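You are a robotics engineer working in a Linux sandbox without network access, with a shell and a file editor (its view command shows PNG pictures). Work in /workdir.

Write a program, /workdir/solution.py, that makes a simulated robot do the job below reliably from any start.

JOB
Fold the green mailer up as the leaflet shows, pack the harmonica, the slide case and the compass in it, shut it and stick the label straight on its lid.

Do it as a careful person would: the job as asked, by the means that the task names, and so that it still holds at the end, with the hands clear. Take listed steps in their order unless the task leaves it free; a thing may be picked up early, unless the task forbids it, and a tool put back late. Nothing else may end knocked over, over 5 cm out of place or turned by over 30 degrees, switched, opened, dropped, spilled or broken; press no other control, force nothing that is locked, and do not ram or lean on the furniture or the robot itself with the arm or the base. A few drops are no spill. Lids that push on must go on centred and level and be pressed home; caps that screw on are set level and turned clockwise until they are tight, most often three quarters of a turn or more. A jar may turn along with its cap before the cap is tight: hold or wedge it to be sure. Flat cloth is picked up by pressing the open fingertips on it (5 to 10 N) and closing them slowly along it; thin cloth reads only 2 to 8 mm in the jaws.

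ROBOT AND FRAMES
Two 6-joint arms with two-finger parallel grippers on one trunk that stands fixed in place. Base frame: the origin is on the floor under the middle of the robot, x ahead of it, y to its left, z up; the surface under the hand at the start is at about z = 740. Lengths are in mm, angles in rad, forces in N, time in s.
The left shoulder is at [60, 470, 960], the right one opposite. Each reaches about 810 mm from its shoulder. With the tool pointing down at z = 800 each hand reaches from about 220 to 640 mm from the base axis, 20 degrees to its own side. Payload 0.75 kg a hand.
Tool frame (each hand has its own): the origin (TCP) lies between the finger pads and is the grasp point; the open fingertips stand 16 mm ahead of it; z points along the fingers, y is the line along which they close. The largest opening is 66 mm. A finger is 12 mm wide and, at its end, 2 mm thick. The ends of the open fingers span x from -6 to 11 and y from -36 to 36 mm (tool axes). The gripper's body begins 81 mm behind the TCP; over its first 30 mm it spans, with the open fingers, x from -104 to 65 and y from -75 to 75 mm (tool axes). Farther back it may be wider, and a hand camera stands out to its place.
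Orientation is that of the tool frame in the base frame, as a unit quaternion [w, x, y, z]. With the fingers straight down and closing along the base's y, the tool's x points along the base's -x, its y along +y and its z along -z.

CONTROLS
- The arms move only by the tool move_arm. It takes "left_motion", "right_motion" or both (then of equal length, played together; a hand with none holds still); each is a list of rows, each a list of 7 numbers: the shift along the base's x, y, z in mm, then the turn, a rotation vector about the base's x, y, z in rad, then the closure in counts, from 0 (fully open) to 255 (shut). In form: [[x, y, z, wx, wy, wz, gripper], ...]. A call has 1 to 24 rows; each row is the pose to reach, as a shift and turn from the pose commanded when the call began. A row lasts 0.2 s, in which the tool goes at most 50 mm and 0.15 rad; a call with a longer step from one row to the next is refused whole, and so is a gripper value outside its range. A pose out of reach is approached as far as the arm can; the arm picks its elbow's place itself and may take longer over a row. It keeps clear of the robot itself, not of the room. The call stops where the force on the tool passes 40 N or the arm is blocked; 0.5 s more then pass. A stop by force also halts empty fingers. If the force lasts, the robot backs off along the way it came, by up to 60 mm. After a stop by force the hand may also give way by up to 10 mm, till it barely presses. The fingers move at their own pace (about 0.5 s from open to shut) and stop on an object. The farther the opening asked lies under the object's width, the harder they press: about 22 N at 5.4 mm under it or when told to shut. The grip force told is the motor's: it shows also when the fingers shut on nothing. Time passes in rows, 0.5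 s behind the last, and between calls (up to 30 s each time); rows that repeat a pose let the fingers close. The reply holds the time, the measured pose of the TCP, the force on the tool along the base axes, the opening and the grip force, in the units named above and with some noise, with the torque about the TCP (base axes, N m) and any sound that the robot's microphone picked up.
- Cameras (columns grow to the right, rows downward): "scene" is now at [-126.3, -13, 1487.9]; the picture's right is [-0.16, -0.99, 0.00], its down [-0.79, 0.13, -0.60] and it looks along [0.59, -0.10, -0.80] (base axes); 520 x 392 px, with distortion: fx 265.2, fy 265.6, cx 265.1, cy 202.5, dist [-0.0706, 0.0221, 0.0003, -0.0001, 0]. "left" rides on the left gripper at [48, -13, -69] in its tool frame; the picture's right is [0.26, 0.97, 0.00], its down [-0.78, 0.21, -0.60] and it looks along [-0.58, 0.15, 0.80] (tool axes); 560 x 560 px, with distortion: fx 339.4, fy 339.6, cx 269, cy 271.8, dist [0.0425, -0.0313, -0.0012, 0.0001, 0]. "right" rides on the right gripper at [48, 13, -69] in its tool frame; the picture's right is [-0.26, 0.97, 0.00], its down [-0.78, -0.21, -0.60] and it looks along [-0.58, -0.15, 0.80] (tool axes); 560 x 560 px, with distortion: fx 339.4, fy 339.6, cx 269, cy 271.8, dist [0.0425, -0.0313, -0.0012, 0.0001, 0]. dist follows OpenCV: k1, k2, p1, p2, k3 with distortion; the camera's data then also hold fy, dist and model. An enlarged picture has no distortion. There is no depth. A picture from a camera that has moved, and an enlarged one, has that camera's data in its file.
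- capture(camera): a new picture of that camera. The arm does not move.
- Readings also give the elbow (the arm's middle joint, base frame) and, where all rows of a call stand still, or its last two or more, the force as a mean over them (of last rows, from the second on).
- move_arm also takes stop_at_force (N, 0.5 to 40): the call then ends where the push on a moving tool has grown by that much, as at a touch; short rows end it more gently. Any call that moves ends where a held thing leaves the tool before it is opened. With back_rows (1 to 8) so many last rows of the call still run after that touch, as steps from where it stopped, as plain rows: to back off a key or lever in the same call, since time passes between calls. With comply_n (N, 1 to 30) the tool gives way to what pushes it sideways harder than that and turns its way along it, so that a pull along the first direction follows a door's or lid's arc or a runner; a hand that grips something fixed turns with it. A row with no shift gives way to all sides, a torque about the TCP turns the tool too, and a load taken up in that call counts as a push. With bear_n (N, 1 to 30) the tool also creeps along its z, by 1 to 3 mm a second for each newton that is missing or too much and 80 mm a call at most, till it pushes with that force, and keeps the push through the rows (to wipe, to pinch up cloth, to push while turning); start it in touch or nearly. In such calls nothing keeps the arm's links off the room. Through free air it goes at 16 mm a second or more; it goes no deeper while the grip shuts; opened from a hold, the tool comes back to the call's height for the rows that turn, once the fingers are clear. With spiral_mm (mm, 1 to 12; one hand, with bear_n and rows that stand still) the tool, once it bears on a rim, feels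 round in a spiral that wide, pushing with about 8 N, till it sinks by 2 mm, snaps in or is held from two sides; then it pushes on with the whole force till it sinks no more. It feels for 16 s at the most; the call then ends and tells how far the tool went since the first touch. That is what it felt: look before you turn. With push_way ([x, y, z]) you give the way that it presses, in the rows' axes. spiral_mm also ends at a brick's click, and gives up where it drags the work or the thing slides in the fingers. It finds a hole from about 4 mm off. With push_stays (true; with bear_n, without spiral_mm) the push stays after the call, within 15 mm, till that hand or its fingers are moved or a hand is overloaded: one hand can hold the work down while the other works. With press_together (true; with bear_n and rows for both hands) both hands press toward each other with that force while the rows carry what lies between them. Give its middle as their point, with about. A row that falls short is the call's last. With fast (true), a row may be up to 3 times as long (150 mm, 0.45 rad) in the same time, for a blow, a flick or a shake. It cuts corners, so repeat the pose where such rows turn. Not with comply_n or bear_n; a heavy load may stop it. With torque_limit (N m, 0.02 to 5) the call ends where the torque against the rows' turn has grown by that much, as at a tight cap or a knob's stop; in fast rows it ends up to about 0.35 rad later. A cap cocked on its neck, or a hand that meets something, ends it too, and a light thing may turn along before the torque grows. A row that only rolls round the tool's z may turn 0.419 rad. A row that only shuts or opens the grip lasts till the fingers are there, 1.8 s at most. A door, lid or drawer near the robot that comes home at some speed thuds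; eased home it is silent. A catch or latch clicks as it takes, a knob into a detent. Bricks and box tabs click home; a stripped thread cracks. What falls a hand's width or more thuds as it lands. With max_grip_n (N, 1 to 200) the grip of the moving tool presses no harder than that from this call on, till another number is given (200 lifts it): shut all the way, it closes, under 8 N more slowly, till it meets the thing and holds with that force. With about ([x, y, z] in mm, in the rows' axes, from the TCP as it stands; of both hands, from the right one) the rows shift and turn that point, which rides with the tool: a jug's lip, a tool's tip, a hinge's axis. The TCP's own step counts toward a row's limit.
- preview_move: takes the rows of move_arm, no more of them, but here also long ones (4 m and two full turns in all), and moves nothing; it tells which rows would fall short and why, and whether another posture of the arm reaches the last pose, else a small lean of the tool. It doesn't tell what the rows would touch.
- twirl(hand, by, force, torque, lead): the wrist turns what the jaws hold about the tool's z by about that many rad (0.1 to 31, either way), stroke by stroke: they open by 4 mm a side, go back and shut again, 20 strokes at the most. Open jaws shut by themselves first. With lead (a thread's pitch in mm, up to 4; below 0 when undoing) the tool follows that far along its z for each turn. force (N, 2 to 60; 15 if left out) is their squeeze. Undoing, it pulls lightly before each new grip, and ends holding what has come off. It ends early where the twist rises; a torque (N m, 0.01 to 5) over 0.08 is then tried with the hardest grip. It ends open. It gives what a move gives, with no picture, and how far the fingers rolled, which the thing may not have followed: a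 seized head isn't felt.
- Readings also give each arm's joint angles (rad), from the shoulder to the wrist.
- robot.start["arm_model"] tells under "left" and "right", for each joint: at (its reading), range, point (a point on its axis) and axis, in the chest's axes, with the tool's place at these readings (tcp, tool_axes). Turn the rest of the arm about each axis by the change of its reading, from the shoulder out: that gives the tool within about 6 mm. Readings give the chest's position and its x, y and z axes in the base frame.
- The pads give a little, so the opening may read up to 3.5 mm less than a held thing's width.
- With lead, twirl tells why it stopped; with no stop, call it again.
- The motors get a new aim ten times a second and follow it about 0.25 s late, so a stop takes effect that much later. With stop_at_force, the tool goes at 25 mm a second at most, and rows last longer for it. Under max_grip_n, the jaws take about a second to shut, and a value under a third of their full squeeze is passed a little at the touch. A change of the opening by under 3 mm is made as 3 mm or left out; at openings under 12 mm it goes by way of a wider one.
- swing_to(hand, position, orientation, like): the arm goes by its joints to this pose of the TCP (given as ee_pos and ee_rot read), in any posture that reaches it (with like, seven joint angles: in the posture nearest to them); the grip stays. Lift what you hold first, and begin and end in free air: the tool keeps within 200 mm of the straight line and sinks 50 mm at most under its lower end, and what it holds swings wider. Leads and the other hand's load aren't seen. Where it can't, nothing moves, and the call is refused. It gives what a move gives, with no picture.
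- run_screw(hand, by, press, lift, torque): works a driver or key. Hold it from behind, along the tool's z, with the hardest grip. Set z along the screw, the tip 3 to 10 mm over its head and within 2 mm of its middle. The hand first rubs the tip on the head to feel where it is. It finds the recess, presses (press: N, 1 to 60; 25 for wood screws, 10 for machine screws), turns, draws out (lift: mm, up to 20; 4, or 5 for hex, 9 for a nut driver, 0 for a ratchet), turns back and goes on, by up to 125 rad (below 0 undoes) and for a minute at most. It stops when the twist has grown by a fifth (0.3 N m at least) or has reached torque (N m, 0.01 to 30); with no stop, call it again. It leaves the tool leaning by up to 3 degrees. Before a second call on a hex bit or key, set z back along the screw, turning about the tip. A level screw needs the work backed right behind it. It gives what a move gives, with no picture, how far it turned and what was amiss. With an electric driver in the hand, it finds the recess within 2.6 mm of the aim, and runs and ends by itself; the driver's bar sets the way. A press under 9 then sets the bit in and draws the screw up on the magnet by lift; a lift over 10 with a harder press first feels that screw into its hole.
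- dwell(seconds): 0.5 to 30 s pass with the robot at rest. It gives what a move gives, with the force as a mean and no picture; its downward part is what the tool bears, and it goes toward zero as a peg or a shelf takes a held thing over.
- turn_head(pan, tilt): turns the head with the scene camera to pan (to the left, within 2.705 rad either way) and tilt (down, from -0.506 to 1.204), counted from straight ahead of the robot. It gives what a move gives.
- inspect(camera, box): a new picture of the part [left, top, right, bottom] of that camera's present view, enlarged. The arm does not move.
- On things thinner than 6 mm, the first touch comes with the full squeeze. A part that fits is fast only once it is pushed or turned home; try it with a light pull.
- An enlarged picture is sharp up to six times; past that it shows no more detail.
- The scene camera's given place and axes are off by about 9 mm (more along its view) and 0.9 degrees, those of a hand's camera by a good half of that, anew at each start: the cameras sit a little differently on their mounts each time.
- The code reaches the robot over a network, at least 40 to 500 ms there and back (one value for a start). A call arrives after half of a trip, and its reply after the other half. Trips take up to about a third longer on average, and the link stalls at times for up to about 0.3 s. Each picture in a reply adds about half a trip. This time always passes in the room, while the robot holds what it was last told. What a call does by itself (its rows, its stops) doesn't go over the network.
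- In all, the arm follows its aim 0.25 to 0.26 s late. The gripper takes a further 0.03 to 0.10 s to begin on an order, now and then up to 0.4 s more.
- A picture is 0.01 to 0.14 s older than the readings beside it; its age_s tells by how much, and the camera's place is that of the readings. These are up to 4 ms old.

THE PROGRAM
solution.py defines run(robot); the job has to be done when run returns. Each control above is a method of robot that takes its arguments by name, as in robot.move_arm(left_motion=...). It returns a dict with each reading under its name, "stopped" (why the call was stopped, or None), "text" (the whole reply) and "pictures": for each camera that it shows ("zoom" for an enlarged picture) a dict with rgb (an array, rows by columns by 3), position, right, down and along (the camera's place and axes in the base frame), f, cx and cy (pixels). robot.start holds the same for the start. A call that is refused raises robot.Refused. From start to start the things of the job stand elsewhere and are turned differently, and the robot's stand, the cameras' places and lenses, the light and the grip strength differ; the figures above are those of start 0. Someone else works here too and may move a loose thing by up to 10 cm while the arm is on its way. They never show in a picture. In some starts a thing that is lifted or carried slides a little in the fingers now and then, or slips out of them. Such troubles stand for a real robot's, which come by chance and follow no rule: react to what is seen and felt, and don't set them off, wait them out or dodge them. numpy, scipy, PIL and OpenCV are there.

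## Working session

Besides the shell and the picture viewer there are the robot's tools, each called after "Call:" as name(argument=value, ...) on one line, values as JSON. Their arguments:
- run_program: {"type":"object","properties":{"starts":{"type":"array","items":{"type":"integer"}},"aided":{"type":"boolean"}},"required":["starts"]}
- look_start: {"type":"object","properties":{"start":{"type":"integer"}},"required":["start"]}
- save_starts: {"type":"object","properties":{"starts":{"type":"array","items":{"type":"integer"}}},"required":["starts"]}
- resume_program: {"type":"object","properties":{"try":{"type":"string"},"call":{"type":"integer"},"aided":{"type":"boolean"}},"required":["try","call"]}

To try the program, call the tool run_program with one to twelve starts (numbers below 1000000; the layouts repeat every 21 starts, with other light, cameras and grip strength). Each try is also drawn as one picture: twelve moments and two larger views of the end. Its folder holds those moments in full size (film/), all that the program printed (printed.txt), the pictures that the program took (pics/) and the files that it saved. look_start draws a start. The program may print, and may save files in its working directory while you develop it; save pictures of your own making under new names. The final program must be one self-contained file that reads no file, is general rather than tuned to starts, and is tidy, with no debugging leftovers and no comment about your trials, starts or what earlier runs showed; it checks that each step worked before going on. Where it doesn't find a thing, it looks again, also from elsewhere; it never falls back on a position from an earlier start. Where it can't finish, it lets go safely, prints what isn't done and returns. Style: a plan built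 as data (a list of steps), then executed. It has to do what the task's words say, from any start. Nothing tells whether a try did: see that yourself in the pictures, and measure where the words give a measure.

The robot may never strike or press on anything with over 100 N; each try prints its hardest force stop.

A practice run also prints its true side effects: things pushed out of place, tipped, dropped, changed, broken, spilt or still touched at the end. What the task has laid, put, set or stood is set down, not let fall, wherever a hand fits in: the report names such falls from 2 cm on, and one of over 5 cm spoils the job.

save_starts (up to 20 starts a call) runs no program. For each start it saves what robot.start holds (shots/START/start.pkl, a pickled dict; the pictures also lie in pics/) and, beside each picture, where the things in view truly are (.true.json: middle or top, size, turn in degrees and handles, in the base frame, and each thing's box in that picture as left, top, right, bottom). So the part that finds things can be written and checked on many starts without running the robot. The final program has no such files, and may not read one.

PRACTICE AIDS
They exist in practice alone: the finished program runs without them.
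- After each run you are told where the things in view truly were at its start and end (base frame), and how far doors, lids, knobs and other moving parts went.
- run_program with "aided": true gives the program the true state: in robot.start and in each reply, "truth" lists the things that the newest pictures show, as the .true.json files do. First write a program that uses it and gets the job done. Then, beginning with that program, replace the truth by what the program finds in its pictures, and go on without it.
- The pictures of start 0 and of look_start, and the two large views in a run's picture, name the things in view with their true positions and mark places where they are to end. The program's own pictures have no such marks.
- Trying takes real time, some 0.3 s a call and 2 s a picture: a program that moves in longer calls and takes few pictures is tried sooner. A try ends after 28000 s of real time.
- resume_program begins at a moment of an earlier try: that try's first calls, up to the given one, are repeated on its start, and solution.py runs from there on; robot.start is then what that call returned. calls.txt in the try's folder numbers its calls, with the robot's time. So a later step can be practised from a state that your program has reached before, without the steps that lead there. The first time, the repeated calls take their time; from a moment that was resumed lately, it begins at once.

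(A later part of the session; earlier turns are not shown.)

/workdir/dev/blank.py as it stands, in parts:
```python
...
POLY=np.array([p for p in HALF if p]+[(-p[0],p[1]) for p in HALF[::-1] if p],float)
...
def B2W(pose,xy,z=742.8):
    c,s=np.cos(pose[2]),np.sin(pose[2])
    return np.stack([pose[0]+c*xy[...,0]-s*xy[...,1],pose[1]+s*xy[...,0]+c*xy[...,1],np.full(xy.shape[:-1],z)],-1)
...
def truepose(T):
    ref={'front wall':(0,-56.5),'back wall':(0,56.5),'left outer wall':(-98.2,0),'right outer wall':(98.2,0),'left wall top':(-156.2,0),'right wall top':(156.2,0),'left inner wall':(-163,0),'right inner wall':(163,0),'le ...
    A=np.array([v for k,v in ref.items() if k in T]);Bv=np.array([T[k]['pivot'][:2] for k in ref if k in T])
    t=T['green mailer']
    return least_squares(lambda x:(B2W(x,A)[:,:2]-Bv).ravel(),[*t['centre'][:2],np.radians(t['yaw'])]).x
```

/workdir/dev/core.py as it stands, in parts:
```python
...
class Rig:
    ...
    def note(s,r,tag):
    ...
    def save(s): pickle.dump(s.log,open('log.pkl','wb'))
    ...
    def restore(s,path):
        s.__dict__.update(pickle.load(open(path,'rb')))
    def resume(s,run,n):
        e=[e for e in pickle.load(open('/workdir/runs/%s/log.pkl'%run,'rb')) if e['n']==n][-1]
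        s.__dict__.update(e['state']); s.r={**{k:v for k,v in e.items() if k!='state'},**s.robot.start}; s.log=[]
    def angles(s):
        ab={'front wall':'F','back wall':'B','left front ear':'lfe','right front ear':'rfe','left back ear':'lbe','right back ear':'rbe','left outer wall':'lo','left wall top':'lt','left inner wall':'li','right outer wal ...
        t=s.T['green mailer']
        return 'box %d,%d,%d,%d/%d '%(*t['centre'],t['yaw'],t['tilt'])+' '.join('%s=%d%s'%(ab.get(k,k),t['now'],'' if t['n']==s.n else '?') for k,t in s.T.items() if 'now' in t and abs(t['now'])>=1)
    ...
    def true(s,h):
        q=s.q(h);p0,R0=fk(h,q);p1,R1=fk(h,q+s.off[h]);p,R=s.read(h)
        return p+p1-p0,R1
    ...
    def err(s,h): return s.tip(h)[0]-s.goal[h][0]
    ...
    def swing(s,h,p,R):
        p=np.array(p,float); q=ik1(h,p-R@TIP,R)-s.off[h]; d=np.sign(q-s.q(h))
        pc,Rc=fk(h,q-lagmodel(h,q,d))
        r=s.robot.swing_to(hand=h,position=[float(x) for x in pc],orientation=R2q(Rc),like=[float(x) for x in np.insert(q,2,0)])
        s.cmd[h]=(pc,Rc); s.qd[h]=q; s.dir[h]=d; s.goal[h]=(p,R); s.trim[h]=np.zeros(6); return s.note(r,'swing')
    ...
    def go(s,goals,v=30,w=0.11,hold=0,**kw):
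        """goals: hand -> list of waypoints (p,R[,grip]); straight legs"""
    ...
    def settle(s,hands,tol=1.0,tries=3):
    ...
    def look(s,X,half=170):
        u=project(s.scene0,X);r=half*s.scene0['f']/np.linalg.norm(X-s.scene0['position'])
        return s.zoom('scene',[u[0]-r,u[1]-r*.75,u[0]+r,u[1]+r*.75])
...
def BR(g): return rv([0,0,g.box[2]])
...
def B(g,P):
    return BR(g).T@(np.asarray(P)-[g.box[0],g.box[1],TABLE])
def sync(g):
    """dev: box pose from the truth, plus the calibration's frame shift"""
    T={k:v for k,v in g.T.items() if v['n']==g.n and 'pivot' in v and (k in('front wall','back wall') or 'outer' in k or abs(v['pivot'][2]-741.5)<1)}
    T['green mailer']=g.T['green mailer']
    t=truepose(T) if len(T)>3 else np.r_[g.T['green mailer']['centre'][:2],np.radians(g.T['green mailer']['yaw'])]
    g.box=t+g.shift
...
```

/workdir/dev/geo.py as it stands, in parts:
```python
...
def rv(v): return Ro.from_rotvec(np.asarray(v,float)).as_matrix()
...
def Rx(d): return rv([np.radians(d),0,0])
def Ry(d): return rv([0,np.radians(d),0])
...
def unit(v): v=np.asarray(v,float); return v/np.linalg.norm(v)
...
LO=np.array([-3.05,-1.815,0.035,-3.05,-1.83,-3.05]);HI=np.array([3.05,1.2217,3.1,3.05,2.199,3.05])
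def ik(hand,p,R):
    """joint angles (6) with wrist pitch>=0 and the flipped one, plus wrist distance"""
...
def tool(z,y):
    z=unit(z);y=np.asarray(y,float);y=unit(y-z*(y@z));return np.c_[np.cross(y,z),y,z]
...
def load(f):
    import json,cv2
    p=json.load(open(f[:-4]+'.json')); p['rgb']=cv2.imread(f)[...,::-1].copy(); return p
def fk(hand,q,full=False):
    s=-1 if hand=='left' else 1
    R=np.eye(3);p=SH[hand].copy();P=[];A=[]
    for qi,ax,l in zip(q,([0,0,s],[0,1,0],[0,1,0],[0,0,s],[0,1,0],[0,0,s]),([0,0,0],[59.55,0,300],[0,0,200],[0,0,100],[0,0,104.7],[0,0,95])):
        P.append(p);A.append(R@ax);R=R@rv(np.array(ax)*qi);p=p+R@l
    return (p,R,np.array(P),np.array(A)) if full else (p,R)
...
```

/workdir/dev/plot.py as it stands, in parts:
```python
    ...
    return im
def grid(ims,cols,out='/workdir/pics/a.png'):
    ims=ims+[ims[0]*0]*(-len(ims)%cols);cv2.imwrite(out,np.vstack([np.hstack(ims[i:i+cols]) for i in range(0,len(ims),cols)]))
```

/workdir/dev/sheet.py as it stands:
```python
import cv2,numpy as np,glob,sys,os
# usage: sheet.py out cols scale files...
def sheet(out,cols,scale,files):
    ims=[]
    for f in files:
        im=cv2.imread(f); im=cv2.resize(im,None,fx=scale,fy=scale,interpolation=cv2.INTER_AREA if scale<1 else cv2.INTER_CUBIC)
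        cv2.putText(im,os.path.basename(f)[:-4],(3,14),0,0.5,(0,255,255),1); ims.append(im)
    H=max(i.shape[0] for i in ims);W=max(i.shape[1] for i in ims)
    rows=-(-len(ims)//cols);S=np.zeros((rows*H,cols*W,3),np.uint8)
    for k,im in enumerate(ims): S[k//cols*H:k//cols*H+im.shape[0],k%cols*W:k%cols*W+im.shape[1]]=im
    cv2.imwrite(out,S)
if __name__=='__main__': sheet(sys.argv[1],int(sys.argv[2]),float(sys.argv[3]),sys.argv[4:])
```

```bash
cd /workdir
cat > dev/model.py <<'E'
from geo import *
import cv2
from scipy.spatial import ConvexHull
TH=1.4
def mir(p,s): return [(s*x,y) for x,y in p]
PANELS={'base':(None,None,None,[(-98,-56.5),(98,-56.5),(98,56.5),(-98,56.5)]),
 'F':('base',(0,-56.5),(0,-1),[(-96,-56.5),(96,-56.5),(96,-115.3),(-96,-115.3)]),
 'B':('base',(0,56.5),(0,1),[(-96,56.5),(96,56.5),(96,115),(-96,115)]),
 'L':('B',(0,115),(0,1),[(-88,115),(88,115),(88,224.5),(-88,224.5)]),
 'T':('L',(0,224.5),(0,1),[(83,224.5),(83,254),(76,271),(59,278),(-59,278),(-76,271),(-83,254),(-83,224.5)])}
for c,s in (('r',1),('l',-1)):
    ear=[(95,60.5),(148,61),(148,97.8),(122.5,111.8),(95,113.8)]
    PANELS[c+'fe']=('F',(s*95,0),(s,0),[(s*x,-y) for x,y in ear]); PANELS[c+'be']=('B',(s*95,0),(s,0),mir(ear,s))
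    PANELS[c+'o']=('base',(s*98.2,0),(s,0),mir([(98.2,-58),(156.2,-58),(156.2,58),(98.2,58)],s))
    PANELS[c+'t']=(c+'o',(s*156.2,0),(s,0),mir([(156.2,-54),(163,-54),(163,54),(156.2,54)],s))
    PANELS[c+'i']=(c+'t',(s*163,0),(s,0),mir([(163,-54),(220.5,-51),(220.5,51),(163,54)],s))
    PANELS[c+'w']=('L',(s*87,0),(s,0),mir([(87,118),(96,118.5),(105,123.5),(115,133.5),(126,147.5),(137,164),(137,201.5),(87,219)],s))
def frames(A):
    T={'base':(np.eye(3),np.zeros(3))}
    for k,(par,pt,out,_) in PANELS.items():
        if par is None: continue
        a=A.get(k,A.get(k[1:],0) if k[0] in 'rl' else 0)
        r=rv(np.cross([*out,0],[0,0,1])*np.radians(a)); c=np.array([*pt,TH]); R,t=T[par]
        T[k]=(R@r,R@(c-r@c)+t)
    return T
def on(A,k,x,y,dz=0):
    R,t=frames(A)[k]; return R@[x,y,TH+dz]+t
class Hull:
    def __init__(s,V,step=7):
        s.V=np.array(V,float); h=ConvexHull(s.V); s.eq=np.unique(h.equations.round(5),axis=0)
        s.faces=[];E=set()
        for e in s.eq:
            i=np.nonzero(abs(s.V@e[:3]+e[3])<.05)[0]; c=s.V[i].mean(0); u=unit(s.V[i[0]]-c); v=np.cross(e[:3],u)
            i=i[np.argsort(np.arctan2((s.V[i]-c)@v,(s.V[i]-c)@u))]; s.faces.append(i)
            E|={tuple(sorted((a,b))) for a,b in zip(i,np.roll(i,1))}
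        s.P=np.vstack([np.linspace(s.V[a],s.V[b],int(np.linalg.norm(s.V[a]-s.V[b])/step)+2) for a,b in E])
        s.c=s.V.mean(0); s.r=np.linalg.norm(s.V-s.c,axis=1).max()
    def d(s,X): return (X@s.eq[:,:3].T+s.eq[:,3]).max(1)
def boxv(x,y,z): return [(a,b,c) for a in x for b in y for c in z]
def octa(c,r): return [np.array(c)+r*np.array(v) for v in boxv((-1,1),(-.5,.5),(-.5,.5))+boxv((-.5,.5),(-1,1),(-.5,.5))+boxv((-.5,.5),(-.5,.5),(-1,1))]
PH={k:Hull([(x,y,z) for x,y in v[3] for z in (0,2*TH)]) for k,v in PANELS.items()}
def finger(s): return Hull(boxv((-3.5,8.5),(0,2*s),(16,))+boxv((-28,28),(8*s,26*s),(-54,))+boxv((-20,20),(8*s,26*s),(-81,)),5)
PARTS={'f+':finger(1),'f-':finger(-1),'rail':Hull(boxv((-22,20),(-75,75),(-105,-81))),'body':Hull(boxv((-28,28),(-35,35),(-225,-105)),12),
 'd405':Hull(boxv((-125,-68),(-21,21),(-142,-92))),'brk':Hull(boxv((-68,-25),(-15,15),(-135,-110))),'cam':Hull(octa((0,0,0),15)),'arm':Hull(boxv((-28,28),(-30,30),(0,300)),15)}
TIP=np.array([2.5,0,16.])
def toW(box): return rv([0,0,box[2]]),np.array([box[0],box[1],740.])
BOX=(365,0,-np.pi/2)
def hand(h,p,R,w,box=BOX):
    """p: tip centre in the box frame, w: opening. returns parts and the arm's margins"""
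    o=np.asarray(p,float)-R@TIP; out=[]
    for k,H in PARTS.items():
        if k=='arm': continue
        d={'f+':[0,w/2,0],'f-':[0,-w/2,0],'cam':[49,-13 if h=='left' else 13,-78]}.get(k,[0,0,0])
        out.append((h[0]+':'+k,H,R,o+R@d))
    Rb,tb=toW(box); q,d=ik(h,Rb@o+tb,Rb@R); m={'reach':595-d}
    if q is not None:
        q=q[0]; m['joint']=np.degrees(np.minimum(q-LO,HI-q).min()); m['q']=np.degrees(q)
        _,_,P,_=fk(h,q,True); wr=Rb.T@(P[4]-tb); el=Rb.T@(P[2]-tb)
        out.append((h[0]+':arm',PARTS['arm'],tool(el-wr,np.cross(el-wr,[0,0,1])),wr))
    return out,m
def card(A): return [(k,PH[k],R,t) for k,(R,t) in frames(A).items()]
def dist(a,b,cut=40):
    _,H,R,t=a;_,G,S,u=b
    if np.linalg.norm(R@H.c+t-S@G.c-u)>H.r+G.r+cut: return cut
    return min(cut,G.d((H.P@R.T+t-u)@S).min(),H.d((G.P@S.T+u-t)@R).min())
def gaps(parts,others=(),box=BOX,skip=(),cut=40):
    out={}; Rb,tb=toW(box)
    for a in parts:
        X=a[1].P@a[2].T+a[3]; Xw=X@Rb.T+tb
        if a[0][2]!='f': out[a[0]+'/table']=X[:,2].min()
        out[a[0]+'/robot']=np.maximum(Xw[:,0]-180,Xw[:,2]-885).min()
        for b in others:
            k=a[0]+'/'+b[0]
            if not any(s in k for s in skip): out[k]=dist(a,b,cut)
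    return out
def worst(g,n=3): return ' '.join('%s=%d'%(k,g[k]) for k in sorted(g,key=g.get)[:n] if g[k]<40)
def render(objs,az=-90,el=45,size=(400,330),scale=.85,centre=(0,20,60),title=''):
    a,e=np.radians([az,el]); v=np.array([np.cos(a)*np.cos(e),np.sin(a)*np.cos(e),np.sin(e)]); r=np.array([-np.sin(a),np.cos(a),0]); u=np.cross(v,r)
    W,Hh=size; im=np.full((Hh,W,3),235,np.uint8); Z=np.full((Hh,W),-1e9); gx,gy=np.meshgrid(np.arange(W),np.arange(Hh))
    for name,H,R,t in objs:
        V=H.V@R.T+t-centre; S=np.c_[W/2+V@r*scale,Hh/2-V@u*scale]
        col=np.array((70,170,60) if ':' not in name else (200,120,90) if name[0]=='l' else (90,110,210))
        for f,eq in zip(H.faces,H.eq):
            n=R@eq[:3]
            if n@v<1e-3: continue
            m=np.zeros((Hh,W),np.uint8); cv2.fillConvexPoly(m,np.int32(S[f].round()),1); cv2.polylines(m,[np.int32(S[f].round())],True,2)
            z=(n@V[f[0]]-(n@r)*(gx-W/2)/scale-(n@u)*(Hh/2-gy)/scale)/(n@v); z=np.clip(z,(V[f]@v).min(),(V[f]@v).max())
            k=(m>0)&(z>Z); Z[k]=z[k]; im[k]=col*(.55+.45*abs(n@unit([.3,-.5,.8]))); im[k&(m==2)]=col*.35
    cv2.putText(im,title,(3,12),0,.4,(0,0,0),1); return im
def grid(ims,cols,out='/workdir/pics/a.png'):
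    ims=ims+[ims[0]*0]*(-len(ims)%cols);cv2.imwrite(out,np.vstack([np.hstack(ims[i:i+cols]) for i in range(0,len(ims),cols)]))
def ln(az,tilt,yaxis):
    a,t,y=np.radians([az,tilt,yaxis])
    return tool(-np.array([np.cos(a)*np.sin(t),np.sin(a)*np.sin(t),np.cos(t)]),[np.cos(y),np.sin(y),0])
E
cd dev && cat > t1.py <<'E'
from model import *
import time
ims=[]
A={'F':82,'B':138}
R=ln(0,55,-90);r,m=hand('right',on(A,'B',85,105,-2)-R@[0,-33,0],R,66);l,m2=hand('left',[-125,-22,3],ln(180,45,90),66)
t=time.time();print(worst(gaps(r,card(A)+l),6),m,time.time()-t);print(worst(gaps(l,card(A)),6),m2)
for az,el in((-90,45),(0,10),(-90,89)): ims.append(render(card(A)+r+l,az,el))
A={'F':90,'B':90,'fe':90,'be':90,'o':90,'t':90,'i':90,'w':85,'T':85,'L':50}
for az,el in((-60,45),(0,10),(-90,89)): ims.append(render(card(A),az,el,scale=1.5))
grid(ims,3)
E
python3 t1.py
```

```text
r:f+/rw=-2 r:f-/B=-1 r:f+/rfe=-1 r:f-/rbe=0 r:f-/L=6 r:f+/F=7 {'reach': np.float64(229.41407942988138), 'joint': np.float64(27.51533624360517), 'q': array([  35.49155056,   35.85911522,  117.00340994,  103.62058245,
         43.33434116, -147.23679127])} 0.004099369049072266
l:f-/lfe=-4 l:f+/lbe=-2 l:f+/lo=-1 l:f-/lo=-1 l:f+/lt=7 l:f-/lt=7 {'reach': np.float64(246.2255950096615), 'joint': np.float64(29.57225857346863), 'q': array([  34.43562351,   35.02476426,  120.94107065,   97.5403574 ,
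         36.03518244, -145.17986894])}
```

View /workdir/pics/a.png

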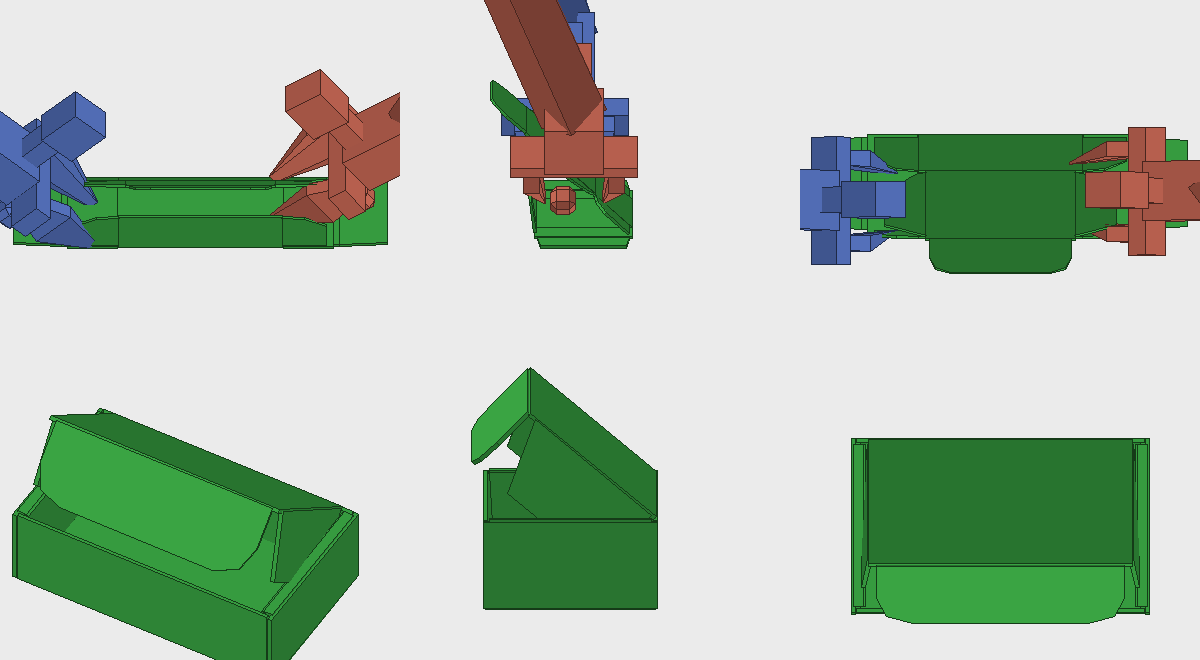

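```bash
cd /workdir/dev && cat > opt.py <<'E'
from model import *
from scipy.optimize import minimize
def score(g,m,cap=15):
    v=np.array(list(g.values())+[m['reach']/2,m.get('joint',-20)])
    return np.sum(np.maximum(0,cap-v)**2)
def search(f,lo,hi,n=150,keep=3,x0=None,seed=0,it=120):
    rng=np.random.default_rng(seed);lo,hi=np.array(lo,float),np.array(hi,float)
    X=rng.uniform(lo,hi,(n,len(lo))); 
    if x0 is not None: X=np.vstack([X,x0]) if n else np.array([x0])
    v=[f(x) for x in X];out=[]
    for i in np.argsort(v)[:keep]:
        s=minimize(f,X[i],method='Nelder-Mead',bounds=list(zip(lo,hi)),options=dict(maxfev=it,initial_simplex=np.clip(np.vstack([X[i],X[i]+np.diag((hi-lo)*.06*np.where(X[i]>(lo+hi)/2,-1,1))]),lo,hi)));out.append((s.fun,s.x))
    return sorted(out,key=lambda a:a[0])
def ori(az,tilt,roll):
    """body leans by tilt toward az; roll 0 = D405 on the upper side"""
    return Rz(az)@Ry(tilt)@tool([0,0,-1],[0,-1,0])@Rz(roll)
E
cat > t2.py <<'E'
from opt import *
import sys
np.set_printoptions(precision=0,suppress=True)
for F in (0,82):
  for top in (115,138):
    cards=[card({'F':F,'B':b}) for b in np.arange(top,80,-11)]
    def ev(x):
        l,m=hand('left',[x[0],x[1],5],ori(*x[2:5]),0);G={}
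        for c in cards:
            for k,v in gaps(l,c,skip=('f+/base','f-/base','f+/lo','f-/lo')).items(): G[k]=min(v,G.get(k,99))
        return G,m
    for f,x in search(lambda x:score(*ev(x)),[-90,-40,120,0,-180],[0,35,300,70,180],n=100,keep=2):
        G,m=ev(x);print('F',F,'top',top,x,round(f),worst(G,4),round(m['reach']),round(m['joint']))
E
time python3 t2.py
```

```text
F 0 top 115 [-89. -29. 292.  34. -74.] 58 l:rail/L=10 l:rail/lw=12 l:rail/T=12 l:f+/F=13 138 10
F 0 top 115 [-55.  -2. 289.  31. 126.] 199 l:rail/L=0 l:rail/T=14 l:body/L=15 l:body/T=16 99 22
F 0 top 138 [-26. -37. 270.  37.   0.] 1179 l:d405/T=-1 l:brk/T=0 l:body/T=0 l:d405/L=0 127 25
F 0 top 138 [-90. -31. 223.  41.  34.] 1411 l:d405/T=-8 l:rail/lw=-5 l:f+/lw=-1 l:brk/T=5 261 18
F 82 top 115 [-41. -22. 268.  35. -93.] 334 l:f+/F=0 l:f-/F=6 l:rail/L=11 l:cam/F=13 143 16
F 82 top 115 [-60.   2. 285.  26. 104.] 334 l:rail/L=0 l:f-/F=8 l:cam/F=11 l:cam/lfe=12 107 25
F 82 top 138 [-90. -15. 189.  41. 177.] 1635 l:f-/lw=-7 l:f+/lw=-4 l:cam/lw=-1 l:rail/lw=0 232 35
F 82 top 138 [-28. -40. 274.  41.   6.] 1942 l:f-/F=-5 l:f+/F=-5 l:d405/T=-2 l:body/robot=-2 122 23
real	0m24.738s
user	0m22.782s
sys	0m0.227s
```

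```bash
cd /workdir/dev && cat > t3.py <<'E'
import json,glob,numpy as np,cv2
from blank import *
ims=[]
for s in range(20):
    T={}
    for f in sorted(glob.glob('../shots/%d/pics/*.true.json'%s)):
        d=json.load(open(f)); d=d if isinstance(d,list) else d.get('things',d)
        for t in d: T[t['name']]=t
    im=np.full((200,300,3),255,np.uint8); px=lambda P:np.int32(np.c_[150-P[:,1]/4.4,200-(P[:,0]-100)/4.4+0*P[:,0]].round())
    def rect(t): 
        a,b=np.array(t['size'][:2])/2; return B2W((*t['centre'][:2],np.radians(t['yaw'])),np.array([[a,b],[-a,b],[-a,-b],[a,-b]]))
    m=T['green mailer']; cv2.polylines(im,[px(B2W((*m['centre'][:2],np.radians(m['yaw'])),POLY))],True,(0,150,0))
    if 'label feeder' not in T and 'label' in T:
        l=T['label'];y=np.radians(l['yaw']+90);T['label feeder']=dict(centre=np.array(l['centre'][:2])+45*np.array([np.cos(y),np.sin(y)]),size=[120,118],yaw=l['yaw'])
    for k in ('label feeder','keepsake board','harmonica','slide case','compass','label'):
        if k in T: cv2.polylines(im,[px(rect(T[k]))],True,(0,0,0) if k!='label' else (0,0,255))
    cv2.polylines(im,[px(B2W((365,0,-np.pi/2),POLY))],True,(255,200,200))
    cv2.putText(im,str(s),(3,12),0,.45,(0,0,0),1); ims.append(im)
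    print(s,[k for k in T if 'mailer' not in k and k not in('label','harmonica','slide case','compass')],'feeder y>=%d'%rect(T['label feeder'])[:,1].min() if 'label feeder' in T else '', 'board y<=%d'%rect(T['keepsake board'])[:,1].max() if 'keepsake board' in T else '')
from model import grid
grid(ims,4)
E
python3 t3.py | cut -c1-120
```

```text
0 ['label feeder'] feeder y>=195 
1 ['label feeder'] feeder y>=307 
2 ['keepsake board']  board y<=-237
3 ['keepsake board', 'label feeder'] feeder y>=205 board y<=-292
4 ['label feeder'] feeder y>=303 
5 ['keepsake board', 'label feeder'] feeder y>=214 board y<=-283
6 ['keepsake board', 'label feeder'] feeder y>=286 board y<=-234
7 ['label feeder'] feeder y>=224 
8 ['label feeder'] feeder y>=241 
9 ['keepsake board', 'label feeder'] feeder y>=235 board y<=-279
10 ['label feeder'] feeder y>=289 
11 ['label feeder'] feeder y>=299 
12 ['label feeder'] feeder y>=275 
13 ['keepsake board', 'label feeder'] feeder y>=279 board y<=-308
14 ['keepsake board', 'label feeder'] feeder y>=219 board y<=-247
15 ['keepsake board', 'label feeder'] feeder y>=333 board y<=-266
16 ['keepsake board', 'label feeder'] feeder y>=293 board y<=-259
17 ['keepsake board', 'label feeder'] feeder y>=295 board y<=-219
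18 ['keepsake board', 'label feeder'] feeder y>=262 board y<=-293
19 ['label feeder'] feeder y>=314 
```

View /workdir/pics/a.png

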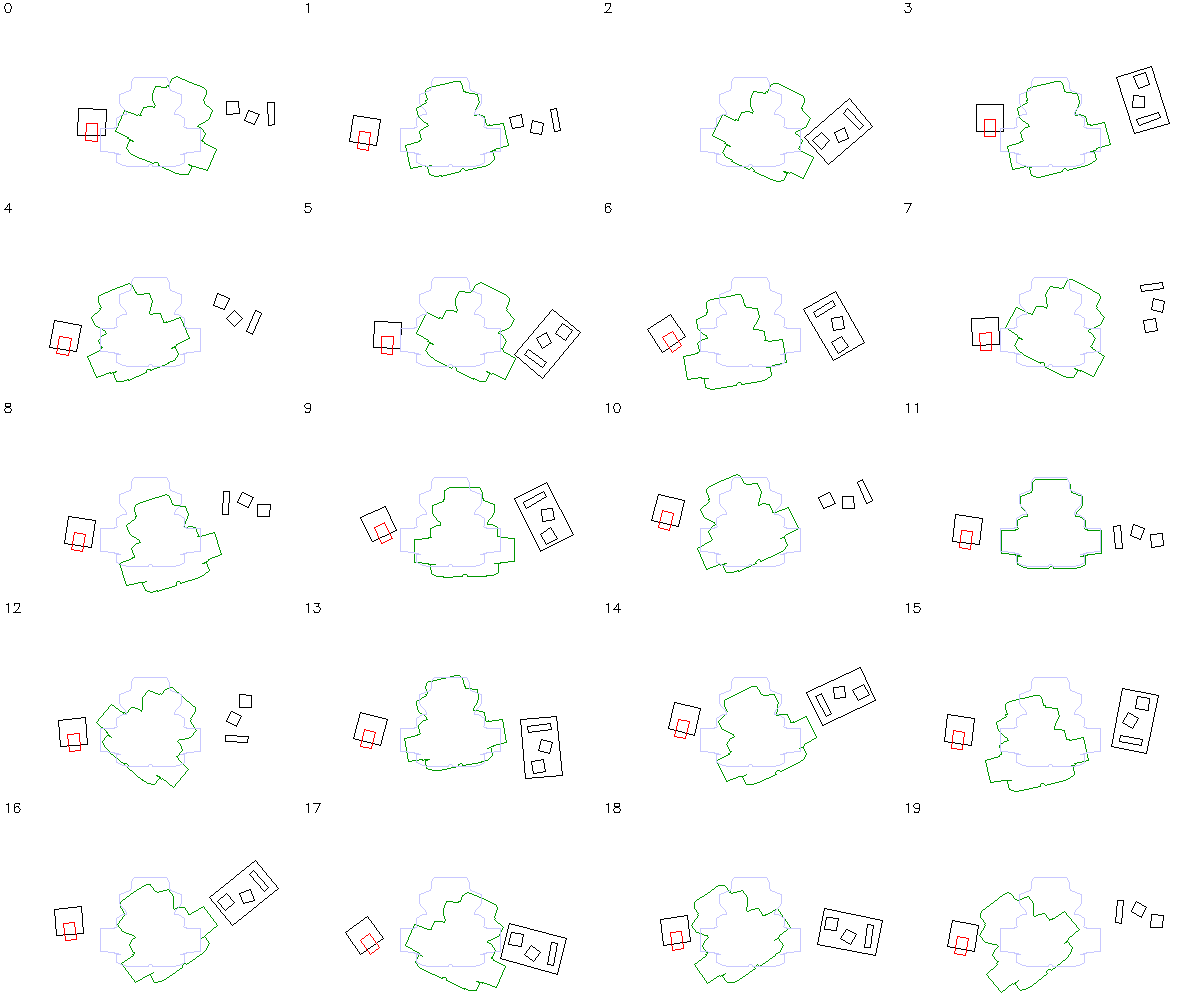

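```bash
cd /workdir/dev && cat > t4.py <<'E'
from opt import *
np.set_printoptions(precision=0,suppress=True)
items=('items',Hull(boxv((243,500),(-200,250),(0,27)),30),np.eye(3),np.zeros(3))
def pose(th,al,be,ps,w,x=86,r=47):
    Rw,t=frames({'B':th})['B']; a,b=np.radians([al,be])
    R=Rw@tool(-np.array([np.cos(b)*np.cos(a),np.cos(b)*np.sin(a),np.sin(b)]),[0,0,1])@Rz(ps)
    return Rw@[x,56.5+r,0]+t+R@[0,w/2,0],R
def ev(th,x,w):
    p,R=pose(th,*x,w); r,m=hand('right',p,R,w,(360,0,-np.pi/2))
    G=gaps(r,card({'F':81,'B':th,'rbe':15 if th<50 else 0})+[items],skip=('f-/B','f-/L')+(('f+/B','f+/L','f+/rbe','f+/rw') if w<10 else ()))
    for k in G:
        if k in('r:f-/rbe','r:f-/rw'): G[k]+=18
    G['ftab']=np.min([(a[1].V@a[2].T+a[3])[:,2].min() for a in r[:2]])+8
    return G,m
prev=np.array([0,30,0.]);ims=[]
for th,w in ((12,40),(20,40),(30,40),(45,30),(60,20),(75,3),(90,3),(110,3),(125,3),(136,3)):
    f,x=search(lambda x:score(*ev(th,x,w))+.02*np.sum((x-prev)**2),[-20,-10 if w>9 else -4,-40 if w>9 else -1],[60,50 if w>9 else 4,40 if w>9 else 1],n=20,keep=1,x0=prev.clip([-20,-4,-1],[60,50 if w>9 else 4,1]))[0]; prev=x
    G,m=ev(th,x,w); print(th,w,x,round(f),worst(G,5),round(m['reach']),round(m['joint']))
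E
time python3 t4.py
```

```text
12 40 [ 1. 34.  0.] 0 ftab=14 r:rail/table=14 r:f-/rbe=15 r:f-/ro=18 r:rail/items=19 152 24
20 40 [ 1. 34.  0.] 0 r:f-/rbe=15 r:rail/items=18 r:rail/table=18 r:f-/ro=19 r:f-/ri=20 170 26
30 40 [ 1. 34.  0.] 0 r:f-/rbe=15 r:f-/ro=21 r:f-/rt=21 r:f-/ri=22 r:f-/rw=22 190 28
45 30 [ 1. 34.  0.] 0 r:f-/rbe=15 r:f+/L=17 r:f+/B=18 r:rail/items=21 r:f+/rw=22 216 28
60 20 [ 5. 25. -2.] 5 r:f+/B=13 r:f+/L=13 r:cam/rt=14 r:cam/ri=14 r:f-/rbe=15 217 25
75 3 [17.  4.  1.] 12 r:cam/ri=14 r:cam/table=17 r:f-/rbe=18 r:cam/rt=18 r:f-/rw=18 170 22
90 3 [19.  4.  1.] 0 r:cam/ri=14 r:cam/table=17 r:f-/rbe=18 r:cam/rt=18 r:f-/rw=18 195 20
110 3 [34. -4.  1.] 53 r:rail/rw=11 r:d405/rw=14 r:f-/rbe=18 r:f-/rw=19 r:d405/T=21 216 9
125 3 [30. -3.  0.] 0 r:d405/rw=14 r:rail/rw=16 r:rail/ri=18 r:f-/rbe=18 r:rail/rfe=19 245 15
136 3 [34. -4. -0.] 58 r:rail/ri=9 r:rail/rfe=10 r:rail/rw=11 r:d405/rw=14 r:rail/table=15 263 26
real	0m6.960s
user	0m6.735s
sys	0m0.081s
```

```bash
cd /workdir/dev && cat > steps.py <<'E'
from core import *
from model import frames,on
from opt import ori
Z=np.array([0,0,1.])
def cnt(w): return None if w is None else int(round(255*(1-min(w,66)/66)))
def wp(g,p,R,w=None,F=(0,0,0)): return (W(g,*p),BR(g)@R,cnt(w),BR(g)@np.array(F,float))
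def mv(g,h,*way,**kw): return g.go({h:[wp(g,*w) for w in way]},**kw)
def fly(g,h,p,R): return g.swing(h,W(g,*p),BR(g)@R)
def here(g,h): return B(g,g.goal[h][0]),BR(g).T@g.goal[h][1]
def shift(g,h,d,w=None,**kw):
    p,R=here(g,h); return mv(g,h,(p+d,R,w),**kw)
def wait(g,t): g.note(g.robot.dwell(seconds=t),'dwell')
def say(g,tag,*hs):
    print(g.n,tag,g.angles(),*['| %s w%.0f/%.0f e%s f%s'%(h[0],g.r[h+'_width'],g.r[h+'_grasp_force'],BR(g).T@g.err(h),(BR(g).T@g.r[h+'_ft_force']).round().astype(int)) for h in hs])
def park(g,h):
    s=-SIDE[h]; fly(g,h,(s*260,-20,200),ori(90-90*s,25,0))
def hold(g,h,xy,R,force=20,high=90):
    p=np.r_[xy,2.8+6*abs(R[2,0])+2*abs(R[2,1])]
    fly(g,h,p+Z*high,R); mv(g,h,(p+Z*high*.7,R,0),(p+Z*6,R),v=25)
    mv(g,h,(p,R),(p,R,0,-Z*force),v=3)
def unhold(g,h,high=90):
    p,R=here(g,h); mv(g,h,(p,R),(p+Z*high,R),v=25)
def nip(g,h,xy,out,R0,span,tilt,step=2.8,dwell=8,high=70):
    """far fingertip at xy, near finger beyond the edge along out"""
    out=np.array([*out,0.]); ax=np.cross(out,Z); p=np.r_[xy,3.6]; t0=-np.degrees(step/66)
    def P(t,w,grip,F=0,dz=0):
        r=rv(ax*np.radians(t)); return (p+Z*dz+r@out*w/2,r@R0,grip,-Z*F)
    fly(g,h,*P(t0,66,66,0,high)[:2]); mv(g,h,P(t0,66,66,0,high*.7),P(t0,66,66,0,5),v=25); g.settle([h])
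    mv(g,h,P(t0,66,66),P(t0,66,66,20),v=2.5)
    mv(g,h,P(t0,span+1,span-12,20),hold=4,max_grip_n=9); say(g,'nip',h)
    mv(g,h,P(tilt,span-2,span-12,20),w=.07); wait(g,dwell); say(g,'tilt',h)
    mv(g,h,P(tilt,span-2,66,20),hold=1); say(g,'open',h)
    g.F[h]=np.zeros(3)
    mv(g,h,P(tilt,66,66,0,3),P(tilt*.6,66,66,0,high),v=20); say(g,'off',h)
def front(g):
    h='right'; X=40; R=Ry(25)@Rx(5)@ori(0,0,0); a=np.array([0,33,0])
    def P(y,z,F=(0,0,0)): return (np.array([X,y,z])-R@a,R,66,F)
    def arc(th,r,fr=0,ft=0):
        t=np.radians(th); e=np.array([0,-np.cos(t),np.sin(t)]); n=np.array([0,np.sin(t),np.cos(t)])
        p=np.array([X,-56.5,1.4])+r*e-n*3
        return P(p[1],p[2],-fr*e+ft*n)
    fly(g,h,*P(-118,80)[:2]); hold(g,'left',(-25,20),ori(180,45,0)); sync(g)
    mv(g,h,P(-118,60),P(-118,8),P(-113,8),v=15)
    mv(g,h,arc(13,55,3),arc(20,55,5,2),arc(30,55,5,3),arc(45,54,3,4),v=4); say(g,'45',h)
    mv(g,h,*[arc(t,50,0,4) for t in np.linspace(60,134,9)],v=8); say(g,'top',h); wait(g,18); say(g,'held',h)
    mv(g,h,*[arc(t,52) for t in np.linspace(130,70,5)],v=10); shift(g,h,Z*50); say(g,'rel',h)
    unhold(g,'left')
def back(g):
    h='right'
    def P(th,al,be,w,grip=None,x=86,r=47,F=(0,0,0),dz=0):
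        Rw,t=frames({'B':th})['B']; a,b=np.radians([al,be])
        R=Rw@tool(-np.array([np.cos(b)*np.cos(a),np.cos(b)*np.sin(a),np.sin(b)]),[0,0,1])
        return Rw@[x,56.5+r,0]+t+R@[0,w/2,0]+Z*dz,R,w if grip is None else grip,F
    fly(g,h,*P(5,0,34,40,x=165,dz=70)[:2]); hold(g,'left',(-45,-8),ori(180,42,0)); sync(g)
    mv(g,h,P(5,0,34,40,x=165,dz=50),P(5,0,34,40,x=160,dz=2),v=25); g.settle([h])
    mv(g,h,P(5,0,34,40),v=12); say(g,'under',h); g.look(W(g,60,80),160)
    mv(g,h,P(20,0,34,40),P(45,3,32,35),v=6,w=.06); say(g,'45',h)
    mv(g,h,P(60,8,22,30),P(75,17,6,25),P(85,24,0,20),v=6,w=.06); say(g,'85',h); g.look(W(g,0,40,60),220)
    mv(g,h,P(85,24,0,3,0),hold=4,max_grip_n=15); say(g,'pinch',h)
    unhold(g,'left'); park(g,'left')
    D=(0,0,-6)
    mv(g,h,P(85,24,0,3,0,F=D),P(110,34,-1,3,0,F=D),P(125,34,-1,3,0,F=D),P(136,34,-1,3,0,F=D),v=6,w=.06); say(g,'top',h); g.look(W(g,0,0,60),220)
    wait(g,18); say(g,'held',h)
    mv(g,h,P(110,34,-1,3,0),P(84,24,0,3,0),v=6,w=.06); say(g,'ret',h)
    mv(g,h,P(84,24,0,3,30),hold=1); p,R=here(g,h); mv(g,h,(p-R[:,2]*90,R)); say(g,'off',h)
E
cd ..; cat > solution.py <<'E'
import sys; sys.path.insert(0,'/workdir/dev')
from steps import *
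def run(robot):
    g=Rig(robot); g.restore('/workdir/runs/008_start11/state_cal.pkl')
    try:
        nip(g,'right',(112,52),(0,1),ori(0,0,0),61,48,step=2.8); sync(g)
        nip(g,'right',(35,-52),(0,-1),ori(0,0,0),63,30); sync(g)
        front(g); sync(g)
    finally: g.save()
E
```

```text
(no output)
```

Call:
resume_program(try="runs/008_start11", call=35, aided=true)

```text
start 11: the program crashed; ended at 130 s after 26 calls; force stops 0; side effects: ml box is still touched; picture: runs/022_start11/film.png
truly, at the start (base frame, mm): green mailer middle [356.0, -4.0, 741.0], turned -90.0 degrees; harmonica middle [379.0, -297.0, 757.0], turned 5.0 degrees; green mailer inside top [360.0, -4.0, 743.0], turned -90.0 degrees; slide case middle [365.0, -468.0, 756.0], turned 6.0 degrees; compass middle [402.0, -382.0, 756.0], turned -18.0 degrees; label middle [367.0, 372.0, 815.0], turned -97.0 degrees; green mailer front wall middle [271.0, -4.0, 741.0], turned to 0.0 degrees (shut 90.0, open 0.0); green mailer left front ear middle [272.0, 116.0, 741.0], turned to -0.0 degrees (shut 90.0, open 0.0); green mailer left outer wall middle [357.0, 123.0, 741.0], turned to -0.0 degrees (shut 90.0, open 0.0); green mailer right front ear middle [271.0, -123.0, 741.0], turned to -0.0 degrees (shut 90.0, open 0.0); green mailer back wall middle [442.0, -5.0, 741.0], turned to -0.0 degrees (shut 90.0, open 0.0); green mailer right outer wall middle [355.0, -132.0, 741.0], turned to -0.0 degrees (shut 90.0, open 0.0); green mailer left wall top middle [357.0, 156.0, 741.0], turned to 0.0 degrees (shut 90.0, open 0.0); green mailer left back ear middle [441.0, 115.0, 741.0], turned to 0.0 degrees (shut 90.0, open 0.0); green mailer right wall top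 middle [355.0, -164.0, 741.0], turned to 0.0 degrees (shut 90.0, open 0.0); green mailer left inner wall middle [357.0, 187.0, 741.0], turned to 0.0 degrees (shut 90.0, open 0.0)
truly, at the end (base frame, mm): green mailer middle [331.0, 30.0, 741.0], turned -93.0 degrees; harmonica middle [379.0, -297.0, 757.0], turned 5.0 degrees; green mailer inside top [335.0, 30.0, 743.0], turned -93.0 degrees; slide case middle [365.0, -468.0, 756.0], turned 6.0 degrees; compass middle [402.0, -382.0, 756.0], turned -18.0 degrees; label middle [367.0, 372.0, 815.0], turned -97.0 degrees; green mailer back wall middle [416.0, 26.0, 742.0], turned to 0.0 degrees (shut 90.0, open 0.0); green mailer front wall middle [246.0, 35.0, 742.0], turned to 0.1 degrees (shut 90.0, open 0.0); green mailer left outer wall middle [338.0, 158.0, 742.0], turned to 0.0 degrees (shut 90.0, open 0.0); green mailer right front ear middle [240.0, -85.0, 742.0], turned to 0.3 degrees (shut 90.0, open 0.0); green mailer left back ear middle [421.0, 146.0, 742.0], turned to 1.0 degrees (shut 90.0, open 0.0); green mailer left wall top middle [339.0, 190.0, 742.0], turned to 0.0 degrees (shut 90.0, open 0.0); green mailer right outer wall middle [324.0, -97.0, 742.0], turned to 0.0 degrees (shut 90.0, open 0.0); green mailer left front ear middle [253.0, 155.0, 742.0], turned to 0.0 degrees (shut 90.0, open 0.0); green mailer lid middle [500.0, 22.0, 742.0], turned to -0.0 degrees (shut 90.0, open 0.0); green mailer right wall top middle [322.0, -129.0, 742.0], turned to 0.6 degrees (shut 90.0, open 0.0)
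truly, parts that move: green mailer front wall turns from 90 (shut) to 0 (open) degrees: 0 at the start, 0 to 0.5 on the way, 0.1 at the end; green mailer left front ear turns from 90 (shut) to 0 (open) degrees: -0 at the start, -0 to -0 on the way, 0 at the end; green mailer left outer wall turns from 90 (shut) to 0 (open) degrees: -0 at the start, -0 to -0 on the way, 0 at the end; green mailer right front ear turns from 90 (shut) to 0 (open) degrees: -0 at the start, -0 to 0.3 on the way, 0.3 at the end; green mailer back wall turns from 90 (shut) to 0 (open) degrees: -0 at the start, -0 to 0.3 on the way, 0 at the end; green mailer right outer wall turns from 90 (shut) to 0 (open) degrees: -0 at the start, -2.3 to -0 on the way, 0 at the end; green mailer left wall top turns from 90 (shut) to 0 (open) degrees: 0 at the start, 0 to 0 on the way, 0 at the end; green mailer left back ear turns from 90 (shut) to 0 (open) degrees: 0 at the start, 0 to 1 on the way, 1 at the end
41 nip box 356,-4,742,-91/0  | r w62/8 e[ 2.  -2.4 -0.5] f[-4  4 10]
43 tilt box 356,-5,742,-91/0  | r w46/0 e[ 2.5 -7.7 -5.2] f[-3 -1 20]
44 open box 356,-5,742,-91/0  | r w62/0 e[ 2.4 -3.   1.2] f[-3  2 24]
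45 off box 360,-2,821,-91/17 ro=-2 | r w66/0 e[ 0.2 -0.5 -1.1] f[ 1 -2 -4]
52 nip box 323,27,742,-94/0  | r w52/3 e[ 1.9 -8.1  1.9] f[12 -9 31]
54 tilt box 323,27,741,-93/0  | r w48/0 e[ 2.2 -7.7 -3. ] f[ 6 -9 22]
55 open box 327,29,741,-93/0  | r w65/0 e[  0.2 -11.3   2.3] f[ 3 -3  6]
56 off box 331,30,742,-93/0  | r w66/0 e[-0.5  2.2 -2.8] f[-9  5 -2]
  [61] right hand out of reach, approached as far as the arm can: row 4 (row 4: the arm would meet the robot's body; short by 14.0 mm and 0.0 rad)
Traceback (most recent call last):
  File "solution.py", line 8, in run
    front(g); sync(g)
    ~~~~~^^^
  File "/workdir/dev/steps.py", line 43, in front
    mv(g,h,P(-118,60),P(-118,8),P(-113,8),v=15)
    ~~^^^^^^^^^^^^^^^^^^^^^^^^^^^^^^^^^^^^^^^^^
  File "/workdir/dev/steps.py", line 7, in mv
    def mv(g,h,*way,**kw): return g.go({h:[wp(g,*w) for w in way]},**kw)
                                  ~~~~^^^^^^^^^^^^^^^^^^^^^^^^^^^^^^^^^^
  File "/workdir/dev/core.py", line 120, in go
    return s.follow(P,**kw)
           ~~~~~~~~^^^^^^^^
  File "/workdir/dev/core.py", line 107, in follow
    return s.send(C,**kw)
           ~~~~~~^^^^^^^^
  File "/workdir/dev/core.py", line 92, in send
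    if short and 'short by 0.' not in r['text']: raise RuntimeError('short')
                                                 ^^^^^^^^^^^^^^^^^^^^^^^^^^^
RuntimeError: short
```

```bash
cd /workdir && ls runs/022_start11/film && python3 - <<'E'
import sys; sys.path.insert(0,'dev')
from core import *
L=pickle.load(open('runs/022_start11/log.pkl','rb'))
b=L[0]['state']['box']
class G: box=b
for e in L[:11]:
    p,R=e['tip']['right'];w=e['right_width']/2
    print(e['n'],e['time'],e['tag'],B(G,p+R@[0,w,0]),B(G,p-R@[0,w,0]),e['right_width'],e['right_grasp_force'],e['right_ft_force'],e['right_moment'])
E
python3 dev/sheet.py pics/a.png 3 0.6 runs/022_start11/film/0[0-8]*.png
```

```text
00_58s.png
01_64s.png
02_70s.png
03_75s.png
04_84s.png
05_90s.png
06_95s.png
07_101s.png
08_115s.png
09_121s.png
10_128s.png
11_130s.pngTraceback (most recent call last):
  File "<stdin>", line 4, in <module>
KeyError: 'box'
```

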